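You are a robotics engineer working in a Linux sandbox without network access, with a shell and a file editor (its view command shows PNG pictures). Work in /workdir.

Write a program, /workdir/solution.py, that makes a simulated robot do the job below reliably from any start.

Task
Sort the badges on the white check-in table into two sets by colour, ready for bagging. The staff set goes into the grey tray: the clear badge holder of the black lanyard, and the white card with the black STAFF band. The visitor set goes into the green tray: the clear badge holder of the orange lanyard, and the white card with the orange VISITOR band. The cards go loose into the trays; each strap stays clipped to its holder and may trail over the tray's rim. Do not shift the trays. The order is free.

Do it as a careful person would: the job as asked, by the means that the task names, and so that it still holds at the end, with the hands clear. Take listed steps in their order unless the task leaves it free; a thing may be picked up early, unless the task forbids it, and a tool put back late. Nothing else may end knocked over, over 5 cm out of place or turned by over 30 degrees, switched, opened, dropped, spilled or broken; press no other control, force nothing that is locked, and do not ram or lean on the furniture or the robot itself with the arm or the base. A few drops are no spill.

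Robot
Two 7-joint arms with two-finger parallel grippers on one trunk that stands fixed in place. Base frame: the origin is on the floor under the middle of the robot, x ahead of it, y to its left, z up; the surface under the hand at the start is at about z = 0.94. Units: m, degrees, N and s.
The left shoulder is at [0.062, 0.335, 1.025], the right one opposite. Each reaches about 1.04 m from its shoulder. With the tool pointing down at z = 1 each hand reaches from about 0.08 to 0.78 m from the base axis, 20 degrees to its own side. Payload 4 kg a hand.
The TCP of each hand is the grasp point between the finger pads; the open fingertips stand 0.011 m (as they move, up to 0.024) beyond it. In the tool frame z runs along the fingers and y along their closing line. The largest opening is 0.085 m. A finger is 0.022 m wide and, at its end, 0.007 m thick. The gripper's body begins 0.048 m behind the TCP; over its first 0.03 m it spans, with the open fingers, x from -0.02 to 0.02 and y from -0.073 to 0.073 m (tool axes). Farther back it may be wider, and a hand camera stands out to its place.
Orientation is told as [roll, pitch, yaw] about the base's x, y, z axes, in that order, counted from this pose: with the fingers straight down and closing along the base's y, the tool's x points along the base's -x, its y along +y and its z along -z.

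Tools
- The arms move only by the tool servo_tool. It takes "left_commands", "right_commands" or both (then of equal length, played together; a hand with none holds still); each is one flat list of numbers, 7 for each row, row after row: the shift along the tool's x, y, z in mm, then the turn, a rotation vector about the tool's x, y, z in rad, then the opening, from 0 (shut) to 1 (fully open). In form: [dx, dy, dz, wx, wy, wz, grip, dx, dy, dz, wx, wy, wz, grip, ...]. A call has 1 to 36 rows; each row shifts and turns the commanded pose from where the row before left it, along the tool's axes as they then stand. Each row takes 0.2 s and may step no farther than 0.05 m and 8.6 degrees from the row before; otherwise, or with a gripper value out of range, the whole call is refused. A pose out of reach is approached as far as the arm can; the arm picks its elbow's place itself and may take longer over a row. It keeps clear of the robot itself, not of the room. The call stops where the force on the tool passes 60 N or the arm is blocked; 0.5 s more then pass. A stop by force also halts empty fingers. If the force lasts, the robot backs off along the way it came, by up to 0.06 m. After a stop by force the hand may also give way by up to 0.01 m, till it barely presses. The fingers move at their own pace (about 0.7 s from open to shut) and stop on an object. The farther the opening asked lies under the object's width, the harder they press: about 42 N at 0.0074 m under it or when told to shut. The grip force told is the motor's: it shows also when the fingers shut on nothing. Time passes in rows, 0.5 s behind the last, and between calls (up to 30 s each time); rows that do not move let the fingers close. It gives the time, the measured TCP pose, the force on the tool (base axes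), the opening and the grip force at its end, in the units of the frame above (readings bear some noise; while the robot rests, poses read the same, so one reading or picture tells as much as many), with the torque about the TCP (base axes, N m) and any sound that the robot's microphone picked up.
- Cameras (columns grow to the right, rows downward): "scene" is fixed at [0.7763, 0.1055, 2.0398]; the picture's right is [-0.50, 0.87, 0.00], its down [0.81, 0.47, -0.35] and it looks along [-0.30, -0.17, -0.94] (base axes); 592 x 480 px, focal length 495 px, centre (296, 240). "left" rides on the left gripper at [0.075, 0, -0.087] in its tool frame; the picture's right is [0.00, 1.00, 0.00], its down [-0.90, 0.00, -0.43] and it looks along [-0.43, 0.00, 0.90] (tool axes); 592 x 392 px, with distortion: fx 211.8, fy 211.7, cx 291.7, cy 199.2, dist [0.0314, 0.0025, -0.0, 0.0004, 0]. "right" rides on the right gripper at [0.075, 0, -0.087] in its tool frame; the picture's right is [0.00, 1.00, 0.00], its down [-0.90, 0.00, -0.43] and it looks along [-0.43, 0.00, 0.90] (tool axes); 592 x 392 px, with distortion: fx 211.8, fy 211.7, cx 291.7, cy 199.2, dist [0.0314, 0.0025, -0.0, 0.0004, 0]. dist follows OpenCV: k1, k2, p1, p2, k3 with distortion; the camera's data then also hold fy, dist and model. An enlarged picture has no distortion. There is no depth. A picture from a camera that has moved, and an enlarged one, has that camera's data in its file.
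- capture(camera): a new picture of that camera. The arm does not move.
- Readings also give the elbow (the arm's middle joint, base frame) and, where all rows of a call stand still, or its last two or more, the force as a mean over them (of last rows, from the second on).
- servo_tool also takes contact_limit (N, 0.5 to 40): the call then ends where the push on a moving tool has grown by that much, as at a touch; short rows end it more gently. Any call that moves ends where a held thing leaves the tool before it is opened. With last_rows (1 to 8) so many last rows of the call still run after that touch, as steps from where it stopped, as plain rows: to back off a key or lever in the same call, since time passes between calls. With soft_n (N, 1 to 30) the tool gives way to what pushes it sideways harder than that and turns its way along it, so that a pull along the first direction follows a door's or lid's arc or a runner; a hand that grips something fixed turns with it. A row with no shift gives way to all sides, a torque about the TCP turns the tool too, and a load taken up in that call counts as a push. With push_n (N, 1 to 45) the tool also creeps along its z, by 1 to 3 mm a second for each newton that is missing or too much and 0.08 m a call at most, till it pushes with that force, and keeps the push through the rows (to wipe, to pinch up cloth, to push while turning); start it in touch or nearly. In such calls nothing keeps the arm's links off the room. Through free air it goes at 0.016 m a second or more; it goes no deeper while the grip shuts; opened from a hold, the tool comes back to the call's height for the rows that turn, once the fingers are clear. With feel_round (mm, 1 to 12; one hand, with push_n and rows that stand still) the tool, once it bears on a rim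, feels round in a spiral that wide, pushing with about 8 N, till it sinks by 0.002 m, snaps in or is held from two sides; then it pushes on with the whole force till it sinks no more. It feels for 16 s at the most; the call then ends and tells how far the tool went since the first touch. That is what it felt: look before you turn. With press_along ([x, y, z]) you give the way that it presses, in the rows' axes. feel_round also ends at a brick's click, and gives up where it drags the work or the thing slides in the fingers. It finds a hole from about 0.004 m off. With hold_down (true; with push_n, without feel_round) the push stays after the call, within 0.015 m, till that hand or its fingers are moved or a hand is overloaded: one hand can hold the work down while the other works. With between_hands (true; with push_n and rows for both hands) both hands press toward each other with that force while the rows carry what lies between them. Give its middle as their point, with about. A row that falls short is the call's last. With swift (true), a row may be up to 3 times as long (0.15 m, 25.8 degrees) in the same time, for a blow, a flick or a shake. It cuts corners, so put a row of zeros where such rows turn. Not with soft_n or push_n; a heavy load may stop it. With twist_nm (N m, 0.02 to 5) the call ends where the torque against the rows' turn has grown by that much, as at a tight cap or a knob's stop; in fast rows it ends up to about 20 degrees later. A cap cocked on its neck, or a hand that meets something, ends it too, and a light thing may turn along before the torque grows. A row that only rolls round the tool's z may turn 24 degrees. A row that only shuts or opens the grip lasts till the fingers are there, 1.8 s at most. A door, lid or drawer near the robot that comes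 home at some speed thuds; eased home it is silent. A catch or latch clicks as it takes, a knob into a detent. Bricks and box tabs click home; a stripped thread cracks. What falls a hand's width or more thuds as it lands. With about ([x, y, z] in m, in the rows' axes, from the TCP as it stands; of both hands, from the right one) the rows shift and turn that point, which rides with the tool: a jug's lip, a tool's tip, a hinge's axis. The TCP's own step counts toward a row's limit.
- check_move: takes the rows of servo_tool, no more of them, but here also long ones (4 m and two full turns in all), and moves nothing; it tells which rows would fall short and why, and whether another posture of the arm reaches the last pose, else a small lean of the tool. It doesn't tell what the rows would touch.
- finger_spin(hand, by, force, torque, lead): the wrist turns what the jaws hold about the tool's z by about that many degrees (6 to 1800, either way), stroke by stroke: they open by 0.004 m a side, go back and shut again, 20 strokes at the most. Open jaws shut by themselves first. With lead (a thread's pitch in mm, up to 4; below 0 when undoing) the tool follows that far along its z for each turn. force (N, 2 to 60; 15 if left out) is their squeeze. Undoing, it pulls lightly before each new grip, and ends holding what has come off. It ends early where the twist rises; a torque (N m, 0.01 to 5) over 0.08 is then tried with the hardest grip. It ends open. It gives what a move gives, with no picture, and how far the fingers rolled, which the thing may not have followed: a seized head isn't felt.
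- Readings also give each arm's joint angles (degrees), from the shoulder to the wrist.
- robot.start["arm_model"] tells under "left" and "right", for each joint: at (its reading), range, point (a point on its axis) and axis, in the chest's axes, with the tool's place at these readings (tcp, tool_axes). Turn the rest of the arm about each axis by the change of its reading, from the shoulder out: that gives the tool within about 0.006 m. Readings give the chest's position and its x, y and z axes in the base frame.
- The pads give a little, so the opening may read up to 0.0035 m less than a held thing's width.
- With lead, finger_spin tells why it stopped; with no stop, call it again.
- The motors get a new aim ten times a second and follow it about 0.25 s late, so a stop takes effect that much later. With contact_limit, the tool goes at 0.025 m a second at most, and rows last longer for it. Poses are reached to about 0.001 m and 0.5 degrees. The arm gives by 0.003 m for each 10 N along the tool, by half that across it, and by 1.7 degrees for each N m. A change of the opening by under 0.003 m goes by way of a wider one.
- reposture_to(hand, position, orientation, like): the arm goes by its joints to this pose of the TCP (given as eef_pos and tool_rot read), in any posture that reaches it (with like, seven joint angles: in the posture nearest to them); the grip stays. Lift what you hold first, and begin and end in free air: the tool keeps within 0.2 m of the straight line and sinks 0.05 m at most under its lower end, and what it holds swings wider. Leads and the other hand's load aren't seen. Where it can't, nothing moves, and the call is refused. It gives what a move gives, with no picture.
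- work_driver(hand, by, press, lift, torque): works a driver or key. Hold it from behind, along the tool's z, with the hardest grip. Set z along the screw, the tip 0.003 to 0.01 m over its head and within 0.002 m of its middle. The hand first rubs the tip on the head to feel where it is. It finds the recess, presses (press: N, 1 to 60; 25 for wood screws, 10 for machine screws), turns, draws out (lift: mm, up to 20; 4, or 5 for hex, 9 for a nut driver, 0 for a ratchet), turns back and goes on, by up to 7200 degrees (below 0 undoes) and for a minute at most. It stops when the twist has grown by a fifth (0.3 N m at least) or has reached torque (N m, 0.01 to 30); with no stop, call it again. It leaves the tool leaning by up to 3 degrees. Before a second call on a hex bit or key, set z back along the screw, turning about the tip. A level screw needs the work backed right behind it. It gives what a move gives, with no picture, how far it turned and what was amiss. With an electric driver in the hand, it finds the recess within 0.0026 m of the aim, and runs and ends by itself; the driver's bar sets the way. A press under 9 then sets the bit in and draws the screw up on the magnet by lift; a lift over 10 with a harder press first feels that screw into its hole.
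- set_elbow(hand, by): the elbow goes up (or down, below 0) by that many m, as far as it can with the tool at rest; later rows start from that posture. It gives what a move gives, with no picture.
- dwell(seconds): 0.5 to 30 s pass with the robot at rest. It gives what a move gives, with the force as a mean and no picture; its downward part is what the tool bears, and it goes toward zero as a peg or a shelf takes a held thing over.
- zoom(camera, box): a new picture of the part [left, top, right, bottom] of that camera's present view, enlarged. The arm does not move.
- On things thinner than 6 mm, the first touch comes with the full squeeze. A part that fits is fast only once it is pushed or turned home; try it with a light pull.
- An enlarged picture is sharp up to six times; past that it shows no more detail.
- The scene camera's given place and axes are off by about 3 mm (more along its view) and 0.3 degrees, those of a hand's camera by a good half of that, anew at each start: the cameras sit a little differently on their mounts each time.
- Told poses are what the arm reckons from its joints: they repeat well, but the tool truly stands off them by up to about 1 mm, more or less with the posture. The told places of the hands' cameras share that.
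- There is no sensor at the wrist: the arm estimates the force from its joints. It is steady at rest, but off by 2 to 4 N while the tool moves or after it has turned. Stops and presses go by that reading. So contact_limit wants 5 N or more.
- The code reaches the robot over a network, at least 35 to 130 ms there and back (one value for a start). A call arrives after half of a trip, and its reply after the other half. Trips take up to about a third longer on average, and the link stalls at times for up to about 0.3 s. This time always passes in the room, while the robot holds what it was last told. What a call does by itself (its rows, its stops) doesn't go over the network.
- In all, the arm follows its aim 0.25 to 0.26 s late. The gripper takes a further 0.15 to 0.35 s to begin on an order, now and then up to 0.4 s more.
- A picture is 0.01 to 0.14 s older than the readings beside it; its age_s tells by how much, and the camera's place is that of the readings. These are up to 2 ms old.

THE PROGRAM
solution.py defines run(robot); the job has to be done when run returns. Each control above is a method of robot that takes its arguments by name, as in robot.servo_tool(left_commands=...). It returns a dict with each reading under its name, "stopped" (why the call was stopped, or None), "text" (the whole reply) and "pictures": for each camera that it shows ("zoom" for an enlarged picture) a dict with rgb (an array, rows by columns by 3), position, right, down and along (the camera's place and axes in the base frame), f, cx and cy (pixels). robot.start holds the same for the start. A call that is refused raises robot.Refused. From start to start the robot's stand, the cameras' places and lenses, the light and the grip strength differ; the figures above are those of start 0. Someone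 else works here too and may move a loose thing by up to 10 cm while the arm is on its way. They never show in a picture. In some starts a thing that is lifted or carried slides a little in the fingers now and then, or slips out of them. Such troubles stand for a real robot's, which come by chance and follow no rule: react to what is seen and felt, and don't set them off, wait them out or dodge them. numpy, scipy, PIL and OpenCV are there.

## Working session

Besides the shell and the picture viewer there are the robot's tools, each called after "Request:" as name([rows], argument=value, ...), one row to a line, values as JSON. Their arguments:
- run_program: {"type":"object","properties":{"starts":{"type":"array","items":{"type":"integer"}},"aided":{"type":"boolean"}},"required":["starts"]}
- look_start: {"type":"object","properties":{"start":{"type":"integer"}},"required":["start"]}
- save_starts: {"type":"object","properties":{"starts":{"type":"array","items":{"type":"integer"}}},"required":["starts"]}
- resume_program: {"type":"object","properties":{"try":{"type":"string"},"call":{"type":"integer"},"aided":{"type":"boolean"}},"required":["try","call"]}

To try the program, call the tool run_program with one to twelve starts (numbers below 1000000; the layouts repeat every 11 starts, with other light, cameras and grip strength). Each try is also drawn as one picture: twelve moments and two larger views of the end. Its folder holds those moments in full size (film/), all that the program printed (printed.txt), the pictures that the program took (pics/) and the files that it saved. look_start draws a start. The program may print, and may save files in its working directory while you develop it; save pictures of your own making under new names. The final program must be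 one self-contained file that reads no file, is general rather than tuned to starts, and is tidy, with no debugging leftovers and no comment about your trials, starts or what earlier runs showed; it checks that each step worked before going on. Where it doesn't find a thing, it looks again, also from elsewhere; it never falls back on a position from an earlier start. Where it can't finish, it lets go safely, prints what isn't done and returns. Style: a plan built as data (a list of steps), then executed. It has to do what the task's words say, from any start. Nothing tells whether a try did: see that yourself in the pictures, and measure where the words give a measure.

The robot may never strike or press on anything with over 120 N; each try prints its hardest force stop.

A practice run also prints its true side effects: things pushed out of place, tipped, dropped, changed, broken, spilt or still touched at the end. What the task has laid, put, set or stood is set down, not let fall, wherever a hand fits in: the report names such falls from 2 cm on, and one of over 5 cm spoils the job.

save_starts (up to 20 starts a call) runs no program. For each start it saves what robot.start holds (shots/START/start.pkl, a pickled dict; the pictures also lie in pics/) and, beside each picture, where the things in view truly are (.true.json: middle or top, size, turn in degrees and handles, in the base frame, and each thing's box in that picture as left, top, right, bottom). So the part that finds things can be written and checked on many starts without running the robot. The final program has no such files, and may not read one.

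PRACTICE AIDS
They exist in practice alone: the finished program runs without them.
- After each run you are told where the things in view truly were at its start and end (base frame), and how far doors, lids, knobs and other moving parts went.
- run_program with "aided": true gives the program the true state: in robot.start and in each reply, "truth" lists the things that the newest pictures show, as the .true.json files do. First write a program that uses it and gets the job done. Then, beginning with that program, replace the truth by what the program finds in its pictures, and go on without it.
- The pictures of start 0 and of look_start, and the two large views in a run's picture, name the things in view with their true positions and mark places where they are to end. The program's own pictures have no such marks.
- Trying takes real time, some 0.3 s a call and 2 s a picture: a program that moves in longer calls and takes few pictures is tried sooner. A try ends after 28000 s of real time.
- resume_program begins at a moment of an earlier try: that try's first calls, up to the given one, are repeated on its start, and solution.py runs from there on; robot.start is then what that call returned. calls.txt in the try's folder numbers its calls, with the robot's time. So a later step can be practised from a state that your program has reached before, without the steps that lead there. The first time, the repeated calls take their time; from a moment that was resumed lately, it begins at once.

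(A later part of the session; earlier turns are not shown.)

```bash
cd /workdir && ls . src dev runs | head -100 && cat src/a_head.py && cat src/b_vision.py
```

```text
.:
dev
pics
runs
shots
solution.py
src
start0
viz

dev:
exp1.py
exp2.py
exp3.py
exp4.py
exp5.py
exp6.py
exp7.py
geo.py
lib0.py
sheet.py
tv.py

runs:
002_start0
003_start0
004_start0
005_start0
006_start0
007_start2
008_start1
008_start2
008_start3
009_start10
009_start11
009_start4
009_start5
009_start6
009_start7
009_start8
009_start9

src:
a_head.py
b_vision.py
"""Sorts the staff and the visitor badge set into their trays.

The scene camera finds the things and the hand camera aims each grip. A holder is taken by its
sides where it lies. A card is too thin for a firm grip on the table, so the fingertips first
move it until it juts out over the table's edge, and it is taken by its sides there.
Lengths are in m, angles in degrees and forces in N, unless a name says otherwise.
"""
from collections import namedtuple
from itertools import product

import cv2
import numpy as np
from scipy.optimize import least_squares
from scipy.spatial import ConvexHull
from scipy.spatial.transform import Rotation

Item = namedtuple("Item", "name kind colour tray")
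ITEMS = [
    Item("STAFF card", "card", "black", "grey"),
    Item("VISITOR card", "card", "orange", "green"),
    Item("holder of the black lanyard", "holder", "black", "grey"),
    Item("holder of the orange lanyard", "holder", "orange", "green"),
]

TABLE_Z = 0.94
FLOOR_Z = TABLE_Z + 0.003
RIM_Z = TABLE_Z + 0.05
HALF_SIZE = {"card": (0.0428, 0.027), "holder": (0.052, 0.036), "tray": (0.13, 0.10)}
THICKNESS = {"card": 0.001, "holder": 0.003}


class Setback(Exception):
    """A step did not work out; the hand has to withdraw and look again."""


# ---------------------------------------------------------------- plane geometry

def wrap(angle):
    return (angle + 180.0) % 360.0 - 180.0


def unit(angle):
    return np.array([np.cos(np.radians(angle)), np.sin(np.radians(angle))])


def bearing(vector):
    return float(np.degrees(np.arctan2(vector[1], vector[0])))


def grid(first, second):
    return np.stack(np.meshgrid(first, second, indexing="ij"), -1)


def lattice(u_from, u_to, v_from, v_to, step=0.002):
    return grid(np.arange(u_from, u_to + 1e-9, step), np.arange(v_from, v_to + 1e-9, step))


def corners(kind):
    return np.array([[1, 1], [-1, 1], [-1, -1], [1, -1]]) * HALF_SIZE[kind]


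class Frame:
    """A place and a direction on the table: u runs along the direction, v to its left."""

    def __init__(self, xy, yaw):
        self.xy, self.yaw = np.array(xy, float), float(wrap(yaw))
        self.axes = np.array([unit(yaw), unit(yaw + 90)])

    def to_base(self, uv):
        return self.xy + np.asarray(uv) @ self.axes

    def to_local(self, xy):
        return (np.asarray(xy) - self.xy) @ self.axes.T

    def moved(self, u=0.0, v=0.0, turn=0.0):
        return Frame(self.to_base([u, v]), self.yaw + turn)

    def outside(self, kind, xy):
        """How far points lie outside the outline of such a thing here; below 0 inside it."""
        return (np.abs(self.to_local(xy)) - HALF_SIZE[kind]).max(-1)


# ---------------------------------------------------------------- vision

Thing = namedtuple("Thing", "kind frame score scale orangeness")
LIGHT, BLUE, RED, SEEN = range(4)


def log_colours(picture):
    return np.log(np.asarray(picture["rgb"], np.float32) + 8)


def table_colour(picture):
    """The table is the bulk of a picture's bright part."""
    colours = log_colours(picture)[::3, ::3].reshape(-1, 3)
    light = colours.mean(1)
    return np.median(colours[light > np.percentile(light, 90) - 0.4], 0)


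class View:
    """A picture as lightness, blueness and redness relative to the table's colour."""

    def __init__(self, picture, table=None):
        self.picture = picture
        self.table = table_colour(picture) if table is None else table
        r, g, b = np.moveaxis(log_colours(picture) - self.table, -1, 0)
        self.channels = np.dstack([(r + g + b) / 3, b - (r + g) / 2, r - g, np.ones_like(r)])
        self.eye = np.array(picture["position"], float)

    def pixels(self, xy, z):
        camera = self.picture
        rays = np.concatenate([xy, np.full(np.shape(xy)[:-1] + (1,), z)], -1) - self.eye
        depth = np.maximum(rays @ camera["along"], 1e-3)
        x, y = rays @ camera["right"] / depth, rays @ camera["down"] / depth
        if camera.get("dist") is not None:
            k1, k2, p1, p2, k3 = camera["dist"]
            r2 = x * x + y * y
            gain = 1 + r2 * (k1 + r2 * (k2 + r2 * k3))
            x, y = (x * gain + 2 * p1 * x * y + p2 * (r2 + 2 * x * x),
                    y * gain + 2 * p2 * x * y + p1 * (r2 + 2 * y * y))
        return np.stack([camera["cx"] + camera["f"] * x,
                         camera["cy"] + camera.get("fy", camera["f"]) * y], -1)

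    def sample(self, xy, z):
        """The channels at a grid of points at height z; all zero outside the picture."""
        where = np.clip(self.pixels(xy, z) - 0.5, -9, 9999).astype(np.float32)
        return cv2.remap(self.channels, where, None, cv2.INTER_LINEAR)


def is_orange(colour):
    return (colour[..., RED] > 0.3) & (colour[..., BLUE] < -0.25)


def is_green(colour):
    return colour[..., RED] < -0.42


def is_black(colour):
    return (colour[..., LIGHT] < -0.8) & ~is_green(colour) & ~is_orange(colour)


def is_grey(colour):
    return (colour[..., LIGHT] < -0.45) & (colour[..., BLUE] > 0.14) & ~is_green(colour)


def ramp(value, low, high):
    return np.clip((value - low) / (high - low), 0, 1)


class BoxMeans:
    """Mean colour of a box (in mm) laid round each cell of a top view at once."""
    REACH_MM = 60

    def __init__(self, top, cell_mm):
        self.sums, self.cell_mm = cv2.integral(top, sdepth=cv2.CV_32F), cell_mm
        self.border = round(self.REACH_MM / cell_mm)
        self.shape = [size - 2 * self.border for size in self.sums.shape[:2]]

    def __call__(self, u_span, v_span):
        (u0, u1), (v0, v1) = (sorted(self.border + round(end / self.cell_mm) for end in span)
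                              for span in (u_span, v_span))
        a, b, c, d = (self.sums[u:u + self.shape[0], v:v + self.shape[1]]
                      for u, v in ((u1, v1), (u0, v1), (u1, v0), (u0, v0)))
        return (a - b - c + d) / ((u1 - u0) * (v1 - v0))

    def across_side(self, u_span, v, depth):
        """The colours just inside and just outside a stretch of a long side."""
        out = np.sign(v) * depth
        return self(u_span, (v - out, v)), self(u_span, (v, v + out))

    def across_end(self, u, v_span, depth):
        out = np.sign(u) * depth
        return self((u - out, u), v_span), self((u, u + out), v_span)


def holder_score(mean):
    """Clear plastic: bluer than the table, lighter than a tray, and so all round its outline."""
    def plastic(colour):
        return (ramp(colour[..., BLUE], 0.01, 0.06) * ramp(colour[..., LIGHT], -0.85, -0.65)
                * (np.abs(colour[..., RED]) < 0.25))

    outline = [mean.across_side(u, v, 6) for u in ((-48, -16), (-16, 16), (16, 48)) for v in (-36, 36)]
    outline += [mean.across_end(u, v, 6) for u in (-52, 52) for v in ((-32, -4), (4, 32))]
    edges = [plastic(inner) * np.maximum(ramp((inner - outer)[..., BLUE], 0.015, 0.085),
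                                         ramp((inner - outer)[..., LIGHT], 0.2, 0.5))
             for inner, outer in outline]
    face = [plastic(mean(u, v)) for u in ((-44, -16), (-16, 16), (16, 44)) for v in ((-28, 0), (0, 28))]
    return np.mean(edges, 0) * ramp(np.mean(face, 0), 0.1, 0.6)


def card_score(mean):
    """A white rectangle with a number and, along its +v side, a band with lettering."""
    def white(colour):
        return colour[..., LIGHT] + colour[..., BLUE] * 2 / 3

    thirds = ((-42, -14), (-14, 14), (14, 42))
    band = [ramp(white(mean(u, (0, 6)) - mean(u, (8, 26))), 0.1, 0.45) for u in thirds]
    plain = [mean.across_side(u, -27, 4) for u in thirds] + [mean.across_end(u, (-26, 6), 4) for u in (-43, 43)]
    dyed = [mean.across_side((-42, 42), 27, 4)] + [mean.across_end(u, (8, 26), 4) for u in (-43, 43)]
    edges = [ramp(white(inner - outer), 0.01, 0.09) for inner, outer in plain]
    edges += [ramp(np.abs(inner - outer)[..., :SEEN].max(-1), 0.08, 0.3) for inner, outer in dyed]
    band_ends = np.maximum(white(mean((-42, -34), (10, 24))), white(mean((34, 42), (10, 24))))
    lettering = ramp(white(mean((-24, 24), (12, 22))) - band_ends, 0.03, 0.2)
    number = ramp(white(mean((6, 20), (-18, 4)) - mean((-36, 2), (-16, 0))), 0.02, 0.1)
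    return np.mean(band, 0) * np.mean(edges, 0) * (2 + lettering + number) / 4


SCORES = {"card": card_score, "holder": holder_score}


def score_at(view, kind, frame, z):
    cells = (np.arange(2 * BoxMeans.REACH_MM) + 0.5 - BoxMeans.REACH_MM) / 1000
    return float(SCORES[kind](BoxMeans(view.sample(frame.to_base(grid(cells, cells)), z), 1))[0, 0])


def rough_places(view, kind, area, z, yaws):
    """The best few places for such a thing among the points of an area, in any of these turns."""
    cell, border, found = 0.002, BoxMeans.REACH_MM / 1000, []
    for yaw in yaws:
        turned = Frame([0, 0], yaw)
        low, high = turned.to_local(area).min(0), turned.to_local(area).max(0)
        cells = [np.arange(a - border, b + border + cell, cell) + cell / 2 for a, b in zip(low, high)]
        score = SCORES[kind](BoxMeans(view.sample(turned.to_base(grid(*cells)), z), 1000 * cell))
        score = cv2.blur(score.astype(np.float32), (3, 3))
        peaks = (score > 0.33) & (score == cv2.dilate(score, np.ones((15, 15))))
        found += [(score[tuple(at)], Frame(turned.to_base(low + at * cell), yaw)) for at in np.argwhere(peaks)]
    places = []
    for _, frame in sorted(found, key=lambda entry: -entry[0]):
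        if all(np.linalg.norm(frame.xy - other.xy) > 0.02 for other in places):
            places.append(frame)
    return places[:6]


def fit_outline(view, kind, frame, z):
    """Snaps a rough place to the outline in the picture; also gives its apparent scale."""
    half, scale = np.array(HALF_SIZE[kind]), 1.0
    across = np.arange(-24, 25) * 0.00025
    step = np.r_[np.ones(6), 0, -np.ones(6)]
    for _ in range(3):
        rows, shifts = [], []
        for axis, sign, part in product((0, 1), (-1, 1), (-0.72, -0.36, 0, 0.36, 0.72)):
            normal, tangent = sign * np.eye(2)[axis], np.eye(2)[1 - axis]
            middle = (normal + part * tangent) * half * scale
            stretch = grid(across, np.linspace(-0.18, 0.18, 16) * half[1 - axis]) @ [normal, tangent]
            profile = view.sample(frame.to_base(middle + stretch), z).mean(1)
            if profile[:, SEEN].min() > 0.99:
                profile = profile * [1, 3, 1, 0]
                contrast = profile[:12].mean(0) - profile[-12:].mean(0)
                shifts.append(across[6 + np.argmax(np.correlate(profile @ contrast, step))])
                rows.append([*normal, middle[0] * normal[1] - middle[1] * normal[0], middle @ normal])
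        if len(rows) < 10:
            break
        du, dv, turn, growth = least_squares(
            lambda p: np.r_[np.array(rows) @ p - shifts, 0.005 * p[3]], np.zeros(4),
            loss="soft_l1", f_scale=0.0003, x_scale=[1, 1, 25, 25], gtol=1e-12).x
        frame, scale = frame.moved(du, dv, np.degrees(turn)), scale * (1 + growth)
    return frame, scale


def strap_at(view, frame, z):
    """Share of orange and of black strap at the crimp, for a hook at the frame's -u end."""
    best = (0.0, 0.0, 0.0)
    for swing in range(-80, 81, 8):
        ray = view.sample(frame.moved(-0.045, turn=180 + swing).to_base(lattice(0, 0.08, -0.007, 0.007, 0.001)), z)
        hook = ramp(np.abs(np.diff(ray[2:26, ::2, LIGHT], axis=1)).mean(), 0.0, 0.25)
        orange, black = ((mask[34:40].mean() + mask[60:76].mean() - mask[8:28].mean()) / 2
                         for mask in (is_orange(ray), is_black(ray)))
        best = max(best, (2 * hook + max(orange, black), orange, black))
    return best


def describe(view, kind, frame, z):
    """The thing at about this place; a holder's u points away from its hook."""
    frame, scale = fit_outline(view, kind, frame, z)
    if kind == "card":
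        band = view.sample(frame.to_base(lattice(-0.04, 0.04, 0.01, 0.024)), z)
        orangeness = np.median(band[..., RED]) - 0.15
    else:
        (_, orange, black), frame = max(((strap_at(view, end, z), end) for end in (frame, frame.moved(turn=180))),
                                        key=lambda entry: entry[0])
        orangeness = orange - max(black, 0.1)
    return Thing(kind, frame, score_at(view, kind, frame, z), scale, orangeness)


def distinct(things):
    kept = []
    for thing in sorted(things, key=lambda thing: abs(thing.scale - 1) - thing.score):
        if thing.score > 0.55 and all(other.kind != thing.kind
                                      or np.linalg.norm(thing.frame.xy - other.frame.xy) > 0.04 for other in kept):
            kept.append(thing)
    return kept


def find_things(view, kind, area, surface, yaws=None):
    """The cards or holders whose middles lie in an area (a set of points), best first."""
    z = surface + THICKNESS[kind]
    area = area[view.sample(area, z)[..., SEEN] > 0.99]
    if not len(area):
        return []
    if yaws is None:
        yaws = np.arange(0, 360 if kind == "card" else 180, 7.5)
    return distinct(describe(view, kind, frame, z) for frame in rough_places(view, kind, area, z, yaws))


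def find_tray(view, colour):
    """Fits a tray's silhouette to a patch of its colour; gives its frame or None."""
    cell = 0.002
    points = lattice(0.2, 1.25, -0.7, 0.7, cell)
    top = cv2.blur(view.sample(points, RIM_Z), (3, 3))
    mask = (is_green if colour == "green" else is_grey)(top).astype(np.uint8)
    mask = cv2.morphologyEx(mask, cv2.MORPH_CLOSE, np.ones((3, 3)))
    cv2.drawContours(mask, cv2.findContours(mask, cv2.RETR_EXTERNAL, cv2.CHAIN_APPROX_NONE)[0], -1, 1, -1)
    mask = cv2.morphologyEx(mask, cv2.MORPH_OPEN, cv2.getStructuringElement(cv2.MORPH_ELLIPSE, (15, 15)))
    well_seen = cv2.erode(top[..., SEEN], np.ones((7, 7))) > 0.99
    shrink = (view.eye[2] - RIM_Z) / (view.eye[2] - TABLE_Z)

    def misfit(pose, outline):
        rim = Frame(pose[:2], pose[2]).to_base(corners("tray"))
        foot = view.eye[:2] + (rim - view.eye[:2]) * shrink
        hull = ConvexHull(np.vstack([rim, foot])).equations
        return (outline @ hull[:, :2].T + hull[:, 2]).max(1)

    best, most = None, 0.42
    for contour in cv2.findContours(mask, cv2.RETR_EXTERNAL, cv2.CHAIN_APPROX_NONE)[0]:
        columns, rows = contour[::2, 0].T
        outline = points[rows, columns][well_seen[rows, columns]]
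        if not 0.025 < cv2.contourArea(contour) * cell ** 2 < 0.085 or len(outline) < 80:
            continue
        middle, _, yaw = cv2.minAreaRect(outline.astype(np.float32))
        for turn in (0, 90):
            fit = least_squares(misfit, [*middle, yaw + turn], args=(outline,), loss="cauchy",
                                f_scale=0.003, x_scale=[1, 1, 500])
            matched = np.sum(np.abs(fit.fun) < 0.005) * 2 * cell
            if matched > most and np.mean(fit.fun > 0.015) < 0.15:
                best, most = Frame(fit.x[:2], fit.x[2]), matched
    return best


def find_edge(view, guess, depth, length):
    """The table's edge near a guess, as a frame whose u points onto the table; or None."""
    points = grid(np.arange(-depth - 0.01, depth + 0.01, 0.0005), np.linspace(-length, length, 80))
    top = view.sample(guess.to_base(points), TABLE_Z)
    light = np.clip(top[..., LIGHT], -0.9, 0.1)
    rise = cv2.filter2D(light, -1, np.r_[-np.ones(8), 0, np.ones(8)][:, None] / 8)
    usable = ((top[..., SEEN] > 0.99) & ~is_orange(top)).astype(np.uint8)
    rise *= cv2.erode(usable, np.ones((21, 1)), borderValue=0)
    marks = points[(rise > 0.15) & (rise == cv2.dilate(rise, np.ones((41, 1))))]
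    best = np.zeros(len(marks), bool)
    for slope in np.arange(-0.4, 0.4, 0.005) if len(marks) else ():
        offset = marks[:, 0] - slope * marks[:, 1]
        near = np.abs(offset[:, None] - offset) < 0.002
        best = max(best, near[near.sum(1).argmax()], key=np.sum)
    if best.sum() < 24:
        return None
    slope, offset = np.polyfit(marks[best, 1], marks[best, 0], 1)
    return guess.moved(offset, turn=-np.degrees(np.arctan(slope)))
```

```bash
cd /workdir && cat dev/lib0.py && cat dev/exp6.py && cat dev/exp7.py
```

```text
import numpy as np, cv2, time, pickle
from scipy.spatial.transform import Rotation as Rot
DOWN = np.diag([-1.0, 1.0, -1.0])
def wrap(a): return (a + 180.0) % 360.0 - 180.0
def unit(a): return np.array([np.cos(np.radians(a)), np.sin(np.radians(a))])
def bearing(v): return float(np.degrees(np.arctan2(v[1], v[0])))
def tool_rot(heading, lean=(0, 0)):
    """heading: direction of the camera side; lean: horizontal vector, degrees"""
    R = Rot.from_euler('z', heading + 180, degrees=True).as_matrix() @ DOWN
    return Rot.from_rotvec(np.radians([lean[1], -lean[0], 0])).as_matrix() @ R
def split(R):
    z = R[:, 2]
    ang = np.degrees(np.arccos(np.clip(-z[2], -1, 1)))
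    n = np.hypot(z[0], z[1])
    lean = z[:2] / n * ang if n > 1e-9 else np.zeros(2)
    U = Rot.from_rotvec(np.radians([lean[1], -lean[0], 0])).as_matrix().T @ R
    return bearing(U[:2, 0]), lean
class Arm:
    def __init__(s, w, name):
        s.w, s.name, s.grip = w, name, 1.0
        st = w.robot.start
        s.shoulder = np.array([0.062, 0.335 if name == 'left' else -0.335, 1.025])
    def get(s, k): return s.w.last[f'{s.name}_{k}']
    @property
    def pos(s): return np.array(s.get('eef_pos'))
    @property
    def R(s): return Rot.from_euler('xyz', s.get('tool_rot'), degrees=True).as_matrix() @ DOWN
    def az(s, p): return bearing(np.asarray(p)[:2] - s.shoulder[:2])
    def rows(s, way, step=0.04, turn=7.5):
        p0, R0 = s.pos, s.R
        h0, l0 = split(R0)
        out = []
        pp, Rp = p0, R0
        for p1, h1, l1 in way:
            p1 = np.array(p1, float); l1 = np.array(l1, float)
            a0, a1 = s.az(p0), s.az(p1)
            h0 = a0 + wrap(h0 - a0); h1 = a1 + wrap(h1 - a1)
            n = int(max(1, np.ceil(np.linalg.norm(p1 - p0) / step), np.ceil((abs(h1 - h0) + np.linalg.norm(l1 - l0)) / turn)))
            for t in np.arange(1, n + 1) / n:
                p = p0 + t * (p1 - p0); R = tool_rot(h0 + t * (h1 - h0), l0 + t * (l1 - l0))
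                out.append([*(Rp.T @ (p - pp) * 1000), *Rot.from_matrix(Rp.T @ R).as_rotvec(), s.grip])
                pp, Rp = p, R
            p0, h0, l0 = p1, h1, l1
        return out
    def play(s, rows, **kw):
        for i in range(0, len(rows), 36):
            t = time.time()
            r = s.w.robot.servo_tool(**{s.name + '_commands': [float(v) for row in rows[i:i + 36] for v in row]}, **kw)
            s.w.last = r
            s.say(f'n={len(rows[i:i+36])} {kw} rt={time.time()-t:.1f}')
            if r['stopped']: break
        return r
    def say(s, tag=''):
        r = s.w.last
        print(f"[{r['time']:.1f}] {s.name} {tag} pos {s.get('eef_pos')} rot {s.get('tool_rot')} F {s.get('contact_force')} M {s.get('moment')} w {s.get('width')} gf {s.get('gripper_force')} q {s.get('joint angles')} stop {r['stopped']}")
    def go(s, p, h, lean=(0, 0), step=0.04, **kw): return s.play(s.rows([(p, h, lean)], step), **kw)
    def jaws(s, width, n=1, **kw):
        s.grip = float(np.clip(width / 0.085, 0, 1))
        return s.play([[0] * 6 + [s.grip]] * n, **kw)
class World:
    def __init__(s, robot):
        s.robot, s.last = robot, robot.start
        s.left, s.right = Arm(s, 'left'), Arm(s, 'right')
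def show_truth(r, names=('card', 'holder', 'tray')):
    for t in r.get('truth', []):
        if any(n in t['name'] for n in names): print('    T', t['name'], t['centre'], t.get('yaw'), t.get('tilt'), t.get('foot_top_z'))
Arm.say = lambda s, tag='': None
DATA=[]
LOG=open('log.txt','w')
import builtins
def print(*a,**k): builtins.print(*a,**k,file=LOG,flush=True)
def rec(r,tag):
    for k,p in r['pictures'].items():
        q=dict(p); q['png']=cv2.imencode('.png',q.pop('rgb'))[1]; DATA.append(dict(tag=tag,pic=q,truth=r.get('truth')))
    return r
def project(pic, P):
    P=np.asarray(P,float); d=P-np.array(pic['position'])
    z=d@np.array(pic['along']); x=d@np.array(pic['right'])/z; y=d@np.array(pic['down'])/z
    return np.stack([pic['cx']+pic['f']*x,pic['cy']+pic['f']*y],-1)
def pick_t(r,name,near):
    c = [t for t in r['truth'] if name in t['name']]
    if not c: return None
    t = min(c, key=lambda t: np.linalg.norm(np.array(t['centre'][:2]) - near[:2]))
    return np.array(t['centre']), t['yaw'], t['tilt']
def st(L): return f"t{L.w.last['time']} p{L.pos} F{L.get('contact_force')} w{L.get('width')} g{L.get('gripper_force')} q{np.round(L.get('joint angles')).astype(int)} {(L.w.last['stopped'] or '')[:70]}"
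def survey(robot,tag):
    r=rec(robot.capture(camera='scene'),tag+':scene')
    for i in range(2):
        for j in range(2):
            rec(robot.zoom(camera='scene',box=[i*280,j*227,i*280+312,j*227+253]),tag+':tile')
    return r
def park(A):
    s=1 if A.name=='left' else -1
    A.go([0.33,0.56*s,1.15],40*s)
def run(robot):
  try:
    w = World(robot); L = w.left; R=w.right
    rec(robot.start,'start')
    for A,s in((L,1),(R,-1)):
        w.last=robot.reposture_to(hand=A.name,position=[0.33,0.56*s,1.15],orientation=[0,0,float(wrap(40*s+180))],like=[-40,5,0,80,0,95,0]); print('park',st(A))
    w.last=robot.servo_tool(left_commands=[0]*7*8,right_commands=[0]*7*8); L.S=L.get('gripper_force'); R.S=R.get('gripper_force'); print('strength',L.S,R.S)
    r=survey(robot,'first')
    cards=sorted([t for t in r['truth'] if 'card' in t['name']],key=lambda t:-t['centre'][1])
    green=pick_t(r,'returns',np.zeros(2))[0]; grey=pick_t(r,'packed',np.zeros(2))[0]
    jobs=[(L,'card',np.array(cards[0]['centre']),green[:2]+[0.05,0.02],25),(R,'card',np.array(cards[1]['centre']),grey[:2]+[-0.02,0.05],32),
          (R,"black lanyard's",np.zeros(2),grey[:2]+[0.01,-0.04],32),(L,"orange lanyard's",np.zeros(2),green[:2]+[-0.02,-0.012],25)]
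    for A,name,c,goal,pitch in jobs:
      card=name=='card'; th=np.radians(pitch)
      ext=0.0202 if card else 0.016
      def tcp(xy,z,h): return [*(np.array(xy[:2])-unit(h)*(ext*np.sin(th)-0.011*np.cos(th))), z+ext*np.cos(th)+0.011*np.sin(th)], h, pitch*unit(h)
      for attempt in range(4):
        print('==',name,attempt)
        c,yaw,_=pick_t(r,name,c)
        if card and abs(wrap(yaw-A.az(c)))>90: yaw+=180
        A.grip=0.066/0.085 if card else 1.0
        A.play(A.rows([tcp(c,1.09,yaw),tcp(c,1.01,yaw)])); print('hover',st(A))
        for k in range(3):
            r=rec(robot.capture(camera=A.name),'hover'); rec(robot.zoom(camera=A.name,box=[146,70,446,270]),'hoverzoom')
            c1,y1,_=pick_t(r,name,c)
            if abs(wrap(y1-yaw))>90: y1+=180
            moved=np.linalg.norm(c1-c)>0.003
            if moved: print('MOVED',c,yaw,c1,y1)
            c,yaw=c1,y1
            if not moved: break
            A.play(A.rows([tcp(c,1.01,yaw)]))
        A.play(A.rows([tcp(c,0.946,yaw)],step=0.025))
        A.play(A.rows([tcp(c,0.928,yaw)],step=0.002),contact_limit=6); print('touch',st(A))
        r=rec(robot.capture(camera=A.name),'low'); print('   ',pick_t(r,name,c))
        A.grip=(0.0526-0.0074*3.8/A.S if card else 0.072-0.0074*min(1,13/A.S))/0.085
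        A.play([[0]*6+[A.grip]]*9, push_n=7, press_along=list(A.R.T@[0,0,-1])); print('grip',st(A))
        A.play(A.rows([tcp(c,0.950,yaw)],step=0.002))
        def held(tag):
            nonlocal r,c
            s=st(A); ok=A.get('gripper_force')>0.6 and not w.last['stopped']
            r=rec(robot.capture(camera=A.name),tag); t=pick_t(r,name,A.pos); print(tag,s,t)
            if t is not None: c=t[0]; print('   rel',np.round(A.R.T@(c-A.pos)*1000))
            if not ok:
                print('LOST'); A.grip=1; h,l=split(A.R); A.go([*A.pos[:2],1.1],h,l); park(A); r=survey(robot,'lost')
            return ok
        if not held('lift'): continue
        H=1.0 if card else 1.03
        tray=green if A is L else grey; wall=tray[0]-(0.13 if A is L else 0.1)
        A.play(A.rows([tcp(c,0.97,yaw),tcp([wall-0.12,goal[1]],0.975,0),tcp([wall-0.07,goal[1]],H,0),tcp(goal-[0.01,0],H,0)],step=0.025))
        if not held('over'): continue
        A.play(A.rows([tcp(goal,0.955,0)],step=0.015))
        A.play(A.rows([tcp(goal,0.945,0)],step=0.003),contact_limit=6); print('down',st(A))
        A.jaws(0.062 if card else 0.082)
        A.play(A.rows([tcp(goal,1.02,0)],step=0.02))
        r=rec(robot.capture(camera=A.name),'placed'); print('placed',st(A),pick_t(r,name,goal))
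        A.play(A.rows([tcp(goal-[0.12,0],1.1,0)]))
        park(A); r=survey(robot,'after')
        break
    show_truth(r)
  finally:
    pickle.dump(DATA,open('data.pkl','wb'))
Arm.say = lambda s, tag='': None
def find(robot, cam, name, near):
    r = robot.capture(camera=cam)
    c = [t for t in r['truth'] if name in t['name']]
    t = min(c, key=lambda t: np.linalg.norm(np.array(t['centre'][:2]) - near[:2]))
    return np.array(t['centre']), t['yaw'], t['tilt']
def st(L): return f"z{L.pos[2]:.4f} F{L.get('contact_force')[2]} w{L.get('width')} g{L.get('gripper_force')} {'STOP' if L.w.last['stopped'] else ''}"
def run(robot):
    w = World(robot); L = w.left; R=w.right
    c=np.array(max([t for t in robot.start['truth'] if 'card' in t['name']],key=lambda t:t['centre'][1])['centre']); c0=c.copy()
    w.last=robot.servo_tool(left_commands=[0]*7*8,right_commands=[0]*7*8); S=L.get('gripper_force'); print('strength',S,R.get('gripper_force'))
    def tcp(xy,z,h,pitch):
        th=np.radians(pitch); ext=0.0202
        return [*(np.array(xy[:2])-unit(h)*(ext*np.sin(th)-0.011*np.cos(th))), z+ext*np.cos(th)+0.011*np.sin(th)], h, pitch*unit(h)
    def go(*a,step=0.04,**k): return L.play(L.rows([tcp(*a)],step=step),**k)
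    L.grip=0.064/0.085
    go(c,1.0,-90,25)
    def grab(F,pitch):
        nonlocal c
        c, yaw, _ = find(robot, 'left', 'card', c)
        if abs(wrap(yaw+90))>90: yaw+=180
        L.grip = 0.064 / 0.085
        go(c,0.946,yaw,pitch); go(c,0.93,yaw,pitch,step=0.002,contact_limit=6)
        sq=0.0526-0.0074*F/S; L.grip=sq/0.085
        L.play([[0]*6+[L.grip]]*9, push_n=7, press_along=list(L.R.T@[0,0,-1])); s1=st(L)
        go(c,0.952,yaw,pitch,step=0.002); s2=st(L)
        c2,y2,t2=find(robot, 'left', 'card', c)
        print(pitch,F,round(sq,4),'|',s1,'|',s2,'|',np.round((c2-c)*1000),t2, 'OK' if c2[2]>0.944 else 'fail',end=' ')
        return c2[2]>0.944,yaw
    for F,pitch in [(4,25),(6,25),(8,25),(4,12),(6,12),(8,12)]:
        ok,yaw=grab(F,pitch)
        if ok:
            L.play(L.rows([tcp(c+[0.2,0,0],0.98,yaw,pitch),tcp(c,1.0,yaw,pitch),tcp(c,0.952,yaw,pitch)]*2,step=0.025))
            s=st(L); p=L.pos; c3,y3,t3=find(robot, 'left', 'card', p); print(s,np.round((c3-p)*1000),t3,'HELD' if c3[2]>0.944 else 'lost',end=''); c=c3
        print()
        go(c,0.942,yaw,pitch); L.jaws(0.064); go(c,0.96,yaw,pitch)
    for F in (5,6,4,7):
        ok,yaw=grab(F,20); print()
        if ok: break
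    else: return
    e=np.array([c0[0]-0.09+0.010,c0[1],0.94])
    go(c0,0.946,0,20); go(e,0.946,0,20,step=0.02); go(e,0.9405,0,20); L.jaws(0.066); go(e,0.96,0,20)
    c,yaw,t=find(robot,'left','card',e); print('edge',c,yaw,t)
    g=c-[0.033,0,0]
    go(g,0.95,0,25); go(g,0.934,0,25,step=0.002,contact_limit=6); print('deep',st(L))
    L.jaws(0.0526-0.0074*10/S,4); print('grip',st(L),find(robot,'left','card',e))
    go(g,0.96,0,25,step=0.005); go(c0,0.96,0,25,step=0.02)
    for k in range(4):
        L.play(L.rows([tcp(c0+[0.15,0,0],0.98,0,25),tcp(c0,1.0,0,25),tcp(c0,0.952,0,25)]*2,step=0.025))
        s=st(L); p=L.pos; c3,y3,t3=find(robot, 'left', 'card', p); print(s,np.round((c3-p)*1000),t3,'HELD' if c3[2]>0.944 else 'lost')
        if k==2: L.jaws(0)
```

```bash
cd /workdir && cat dev/tv.py dev/geo.py dev/sheet.py; nproc; free -g
```

```text
import sys,time; sys.path.insert(0,'/workdir/dev')
from geo import dataset,pic_of
exec(open('/workdir/src/a_head.py').read()+open('/workdir/src/b_vision.py').read())
AREA=lattice(0.12,1.1,-0.55,0.55,0.02)
def zoom_view(base,pic):
    k=pic['f']/base.picture['f']; H,W=pic['rgb'].shape[:2]
    x0=base.picture['cx']-pic['cx']/k; y0=base.picture['cy']-pic['cy']/k
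    crop=log_colours(base.picture)[max(0,round(y0)):round(y0+H/k),max(0,round(x0)):round(x0+W/k)]
    small=cv2.resize(log_colours(pic),crop.shape[1::-1],interpolation=cv2.INTER_AREA)
    b=crop.mean(2)>=np.median(crop.mean(2))
    return View(pic,base.table+np.median((small-crop)[b],0))
def views(pat,tags):
    for d in dataset(pat):
        if d['tag'].endswith('tile'):
            if d['tag'] in tags: yield d,zoom_view(base,pic_of(d)),bt
        elif d['tag'].endswith('scene') or d['tag'] in tags:
            v=View(pic_of(d))
            if d['tag'].endswith('scene'): base=v; bt=d['truth']
            if d['tag'] in tags: yield d,v,d['truth']
if __name__=='__main__':
  if sys.argv[1]=='tray':
    for d,v,tr in views(sys.argv[2],sys.argv[3:]):
        out=[];t0=time.time()
        for col,nm in(('green','returns'),('grey','packed')):
            f=find_tray(v,col); t=[t for t in tr if nm in t['name']][0]
            out.append(None if f is None else (np.round((f.xy-t['centre'][:2])*1000).tolist(),round((f.yaw-t['yaw'])%180-90,1)))
        e=find_edge(v,Frame([0.3,0],0),0.2,0.4)
        print(d['id'],out,e and (round(e.xy[0],4),round(e.yaw,1)),round(time.time()-t0,1))
  else:
    for d,v,tr in views(sys.argv[2],sys.argv[3:]):
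        out=[];t0=time.time()
        for kind in('card','holder'):
            T=[t for t in tr if kind in t['name']]
            A=AREA if 'tile' in d['tag'] or 'scene' in d['tag'] else lattice(-0.15,0.15,-0.15,0.15,0.02)+v.eye[:2]
            F=find_things(v,kind,A,TABLE_Z); used=set()
            for t in T:
                m=[i for i,f in enumerate(F) if np.linalg.norm(f.frame.xy-t['centre'][:2])<0.02]
                vis=v.sample(Frame(t['centre'][:2],t['yaw']).to_base(corners(kind)*1.15)[None],0.94)[...,SEEN].min()>0.99 and np.abs(np.array(t['centre'][:2])-A).max(-1).min()<0.02
                if m:
                    f=F[m[0]]; used.add(m[0])
                    out.append(f"{t['name'][:4]}{'' if vis else '~'} {np.round((f.frame.xy-t['centre'][:2])*1000,0).astype(int).tolist()} {wrap(f.frame.yaw-t['yaw']):.0f} s{f.score:.2f} k{f.scale:.2f} o{f.orangeness:.2f}")
                elif vis: out.append('MISS '+t['name'])
            out+=[f'FALSE {kind} {np.round(f.frame.xy,2)} {f.score:.2f} k{f.scale:.2f}' for i,f in enumerate(F) if i not in used]
        if out: print(d['id'][4:],' | '.join(out),round(time.time()-t0,1))
import numpy as np, cv2, pickle, json
def project(pic, P):
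    P=np.asarray(P,float); d=P-np.array(pic['position'])
    z=d@np.array(pic['along']); x=d@np.array(pic['right'])/z; y=d@np.array(pic['down'])/z
    if pic.get('dist') is not None:
        k1,k2,p1,p2,k3=pic['dist']; r=x*x+y*y; g=1+r*(k1+r*(k2+r*k3))
        x,y=x*g+2*p1*x*y+p2*(r+2*x*x), y*g+p1*(r+2*y*y)+2*p2*x*y
    return np.stack([pic['cx']+pic['f']*x,pic['cy']+pic.get('fy',pic['f'])*y],-1)
def top(pic,x0,x1,y0,y1,res,z=0.94):
    X,Y=np.meshgrid(np.arange(x0,x1,res),np.arange(y0,y1,res),indexing='ij')
    uv=project(pic,np.stack([X,Y,np.full_like(X,z)],-1)).astype(np.float32)
    return cv2.remap(pic['rgb'],uv[...,0],uv[...,1],cv2.INTER_LINEAR)
def load(f):
    p=json.load(open(f[:-4]+'.json')); p={k:(np.array(v) if isinstance(v,list) else v) for k,v in p.items()}; p['rgb']=cv2.imread(f)[...,::-1].copy(); return p
import glob
def dataset(pat='runs/00[79]*/data.pkl'):
    for f in sorted(glob.glob('/workdir/'+pat)):
        for i,d in enumerate(pickle.load(open(f,'rb'))):
            d['id']=f.split('/')[-2]+f':{i}'; yield d
def pic_of(d):
    p=dict(d['pic']); p['rgb']=cv2.imdecode(p['png'],1); return p
def patch(pic,c,yaw,a,b,res):
    U,V=np.meshgrid(np.arange(-a,a,res),np.arange(-b,b,res)); t=np.radians(yaw)
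    P=np.stack([c[0]+U*np.cos(t)+V*np.sin(t),c[1]+U*np.sin(t)-V*np.cos(t),np.full_like(U,c[2])],-1)
    uv=project(pic,P).astype(np.float32); return cv2.remap(pic['rgb'],uv[...,0],uv[...,1],cv2.INTER_LINEAR)
import sys,cv2,numpy as np,os
def sheet(files,out,cols=3,scale=1.0):
    ims=[]
    for f in files:
        im=cv2.imread(f); im=cv2.resize(im,None,fx=scale,fy=scale,interpolation=cv2.INTER_AREA)
        cv2.putText(im,os.path.basename(f)[:-4],(5,16),0,0.5,(0,255,255),1); ims.append(im)
    H=max(i.shape[0] for i in ims);W=max(i.shape[1] for i in ims)
    rows=(len(ims)+cols-1)//cols
    S=np.zeros((rows*H,cols*W,3),np.uint8)
    for k,i in enumerate(ims): S[k//cols*H:k//cols*H+i.shape[0],k%cols*W:k%cols*W+i.shape[1]]=i
    cv2.imwrite(out,S)
if __name__=='__main__':
    sheet(sys.argv[3:],'/workdir/viz/s.png',int(sys.argv[1]),float(sys.argv[2]))
2
               total        used        free      shared  buff/cache   available
Mem:               3           0           3           0           0           3
Swap:              0           0           0
```

```bash
cd /workdir && ls runs/009_start4 runs/009_start4/pics | head -80; ls runs/009_start4/pics | wc -l; cat runs/009_start4/printed.txt | head -40
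```

```text
runs/009_start4:
calls.txt
data.pkl
film
film.png
log.txt
pics
printed.txt
solution.py

runs/009_start4/pics:
000_left.json
000_left.png
000_right.json
000_right.png
000_scene.json
000_scene.png
006_scene.json
006_scene.png
007_zoom.json
007_zoom.png
008_zoom.json
008_zoom.png
009_zoom.json
009_zoom.png
010_zoom.json
010_zoom.png
013_left.json
013_left.png
014_zoom.json
014_zoom.png
017_left.json
017_left.png
021_left.json
021_left.png
024_left.json
024_left.png
030_left.json
030_left.png
033_scene.json
033_scene.png
034_zoom.json
034_zoom.png
035_zoom.json
035_zoom.png
036_zoom.json
036_zoom.png
037_zoom.json
037_zoom.png
040_right.json
040_right.png
041_zoom.json
041_zoom.png
044_right.json
044_right.png
048_right.json
048_right.png
051_right.json
051_right.png
057_right.json
057_right.png
061_scene.json
061_scene.png
062_zoom.json
062_zoom.png
063_zoom.json
063_zoom.png
064_zoom.json
064_zoom.png
065_zoom.json
065_zoom.png
067_right.json
067_right.png
068_zoom.json
068_zoom.png
072_right.json
072_right.png
076_right.json
076_right.png
079_right.json
104
```

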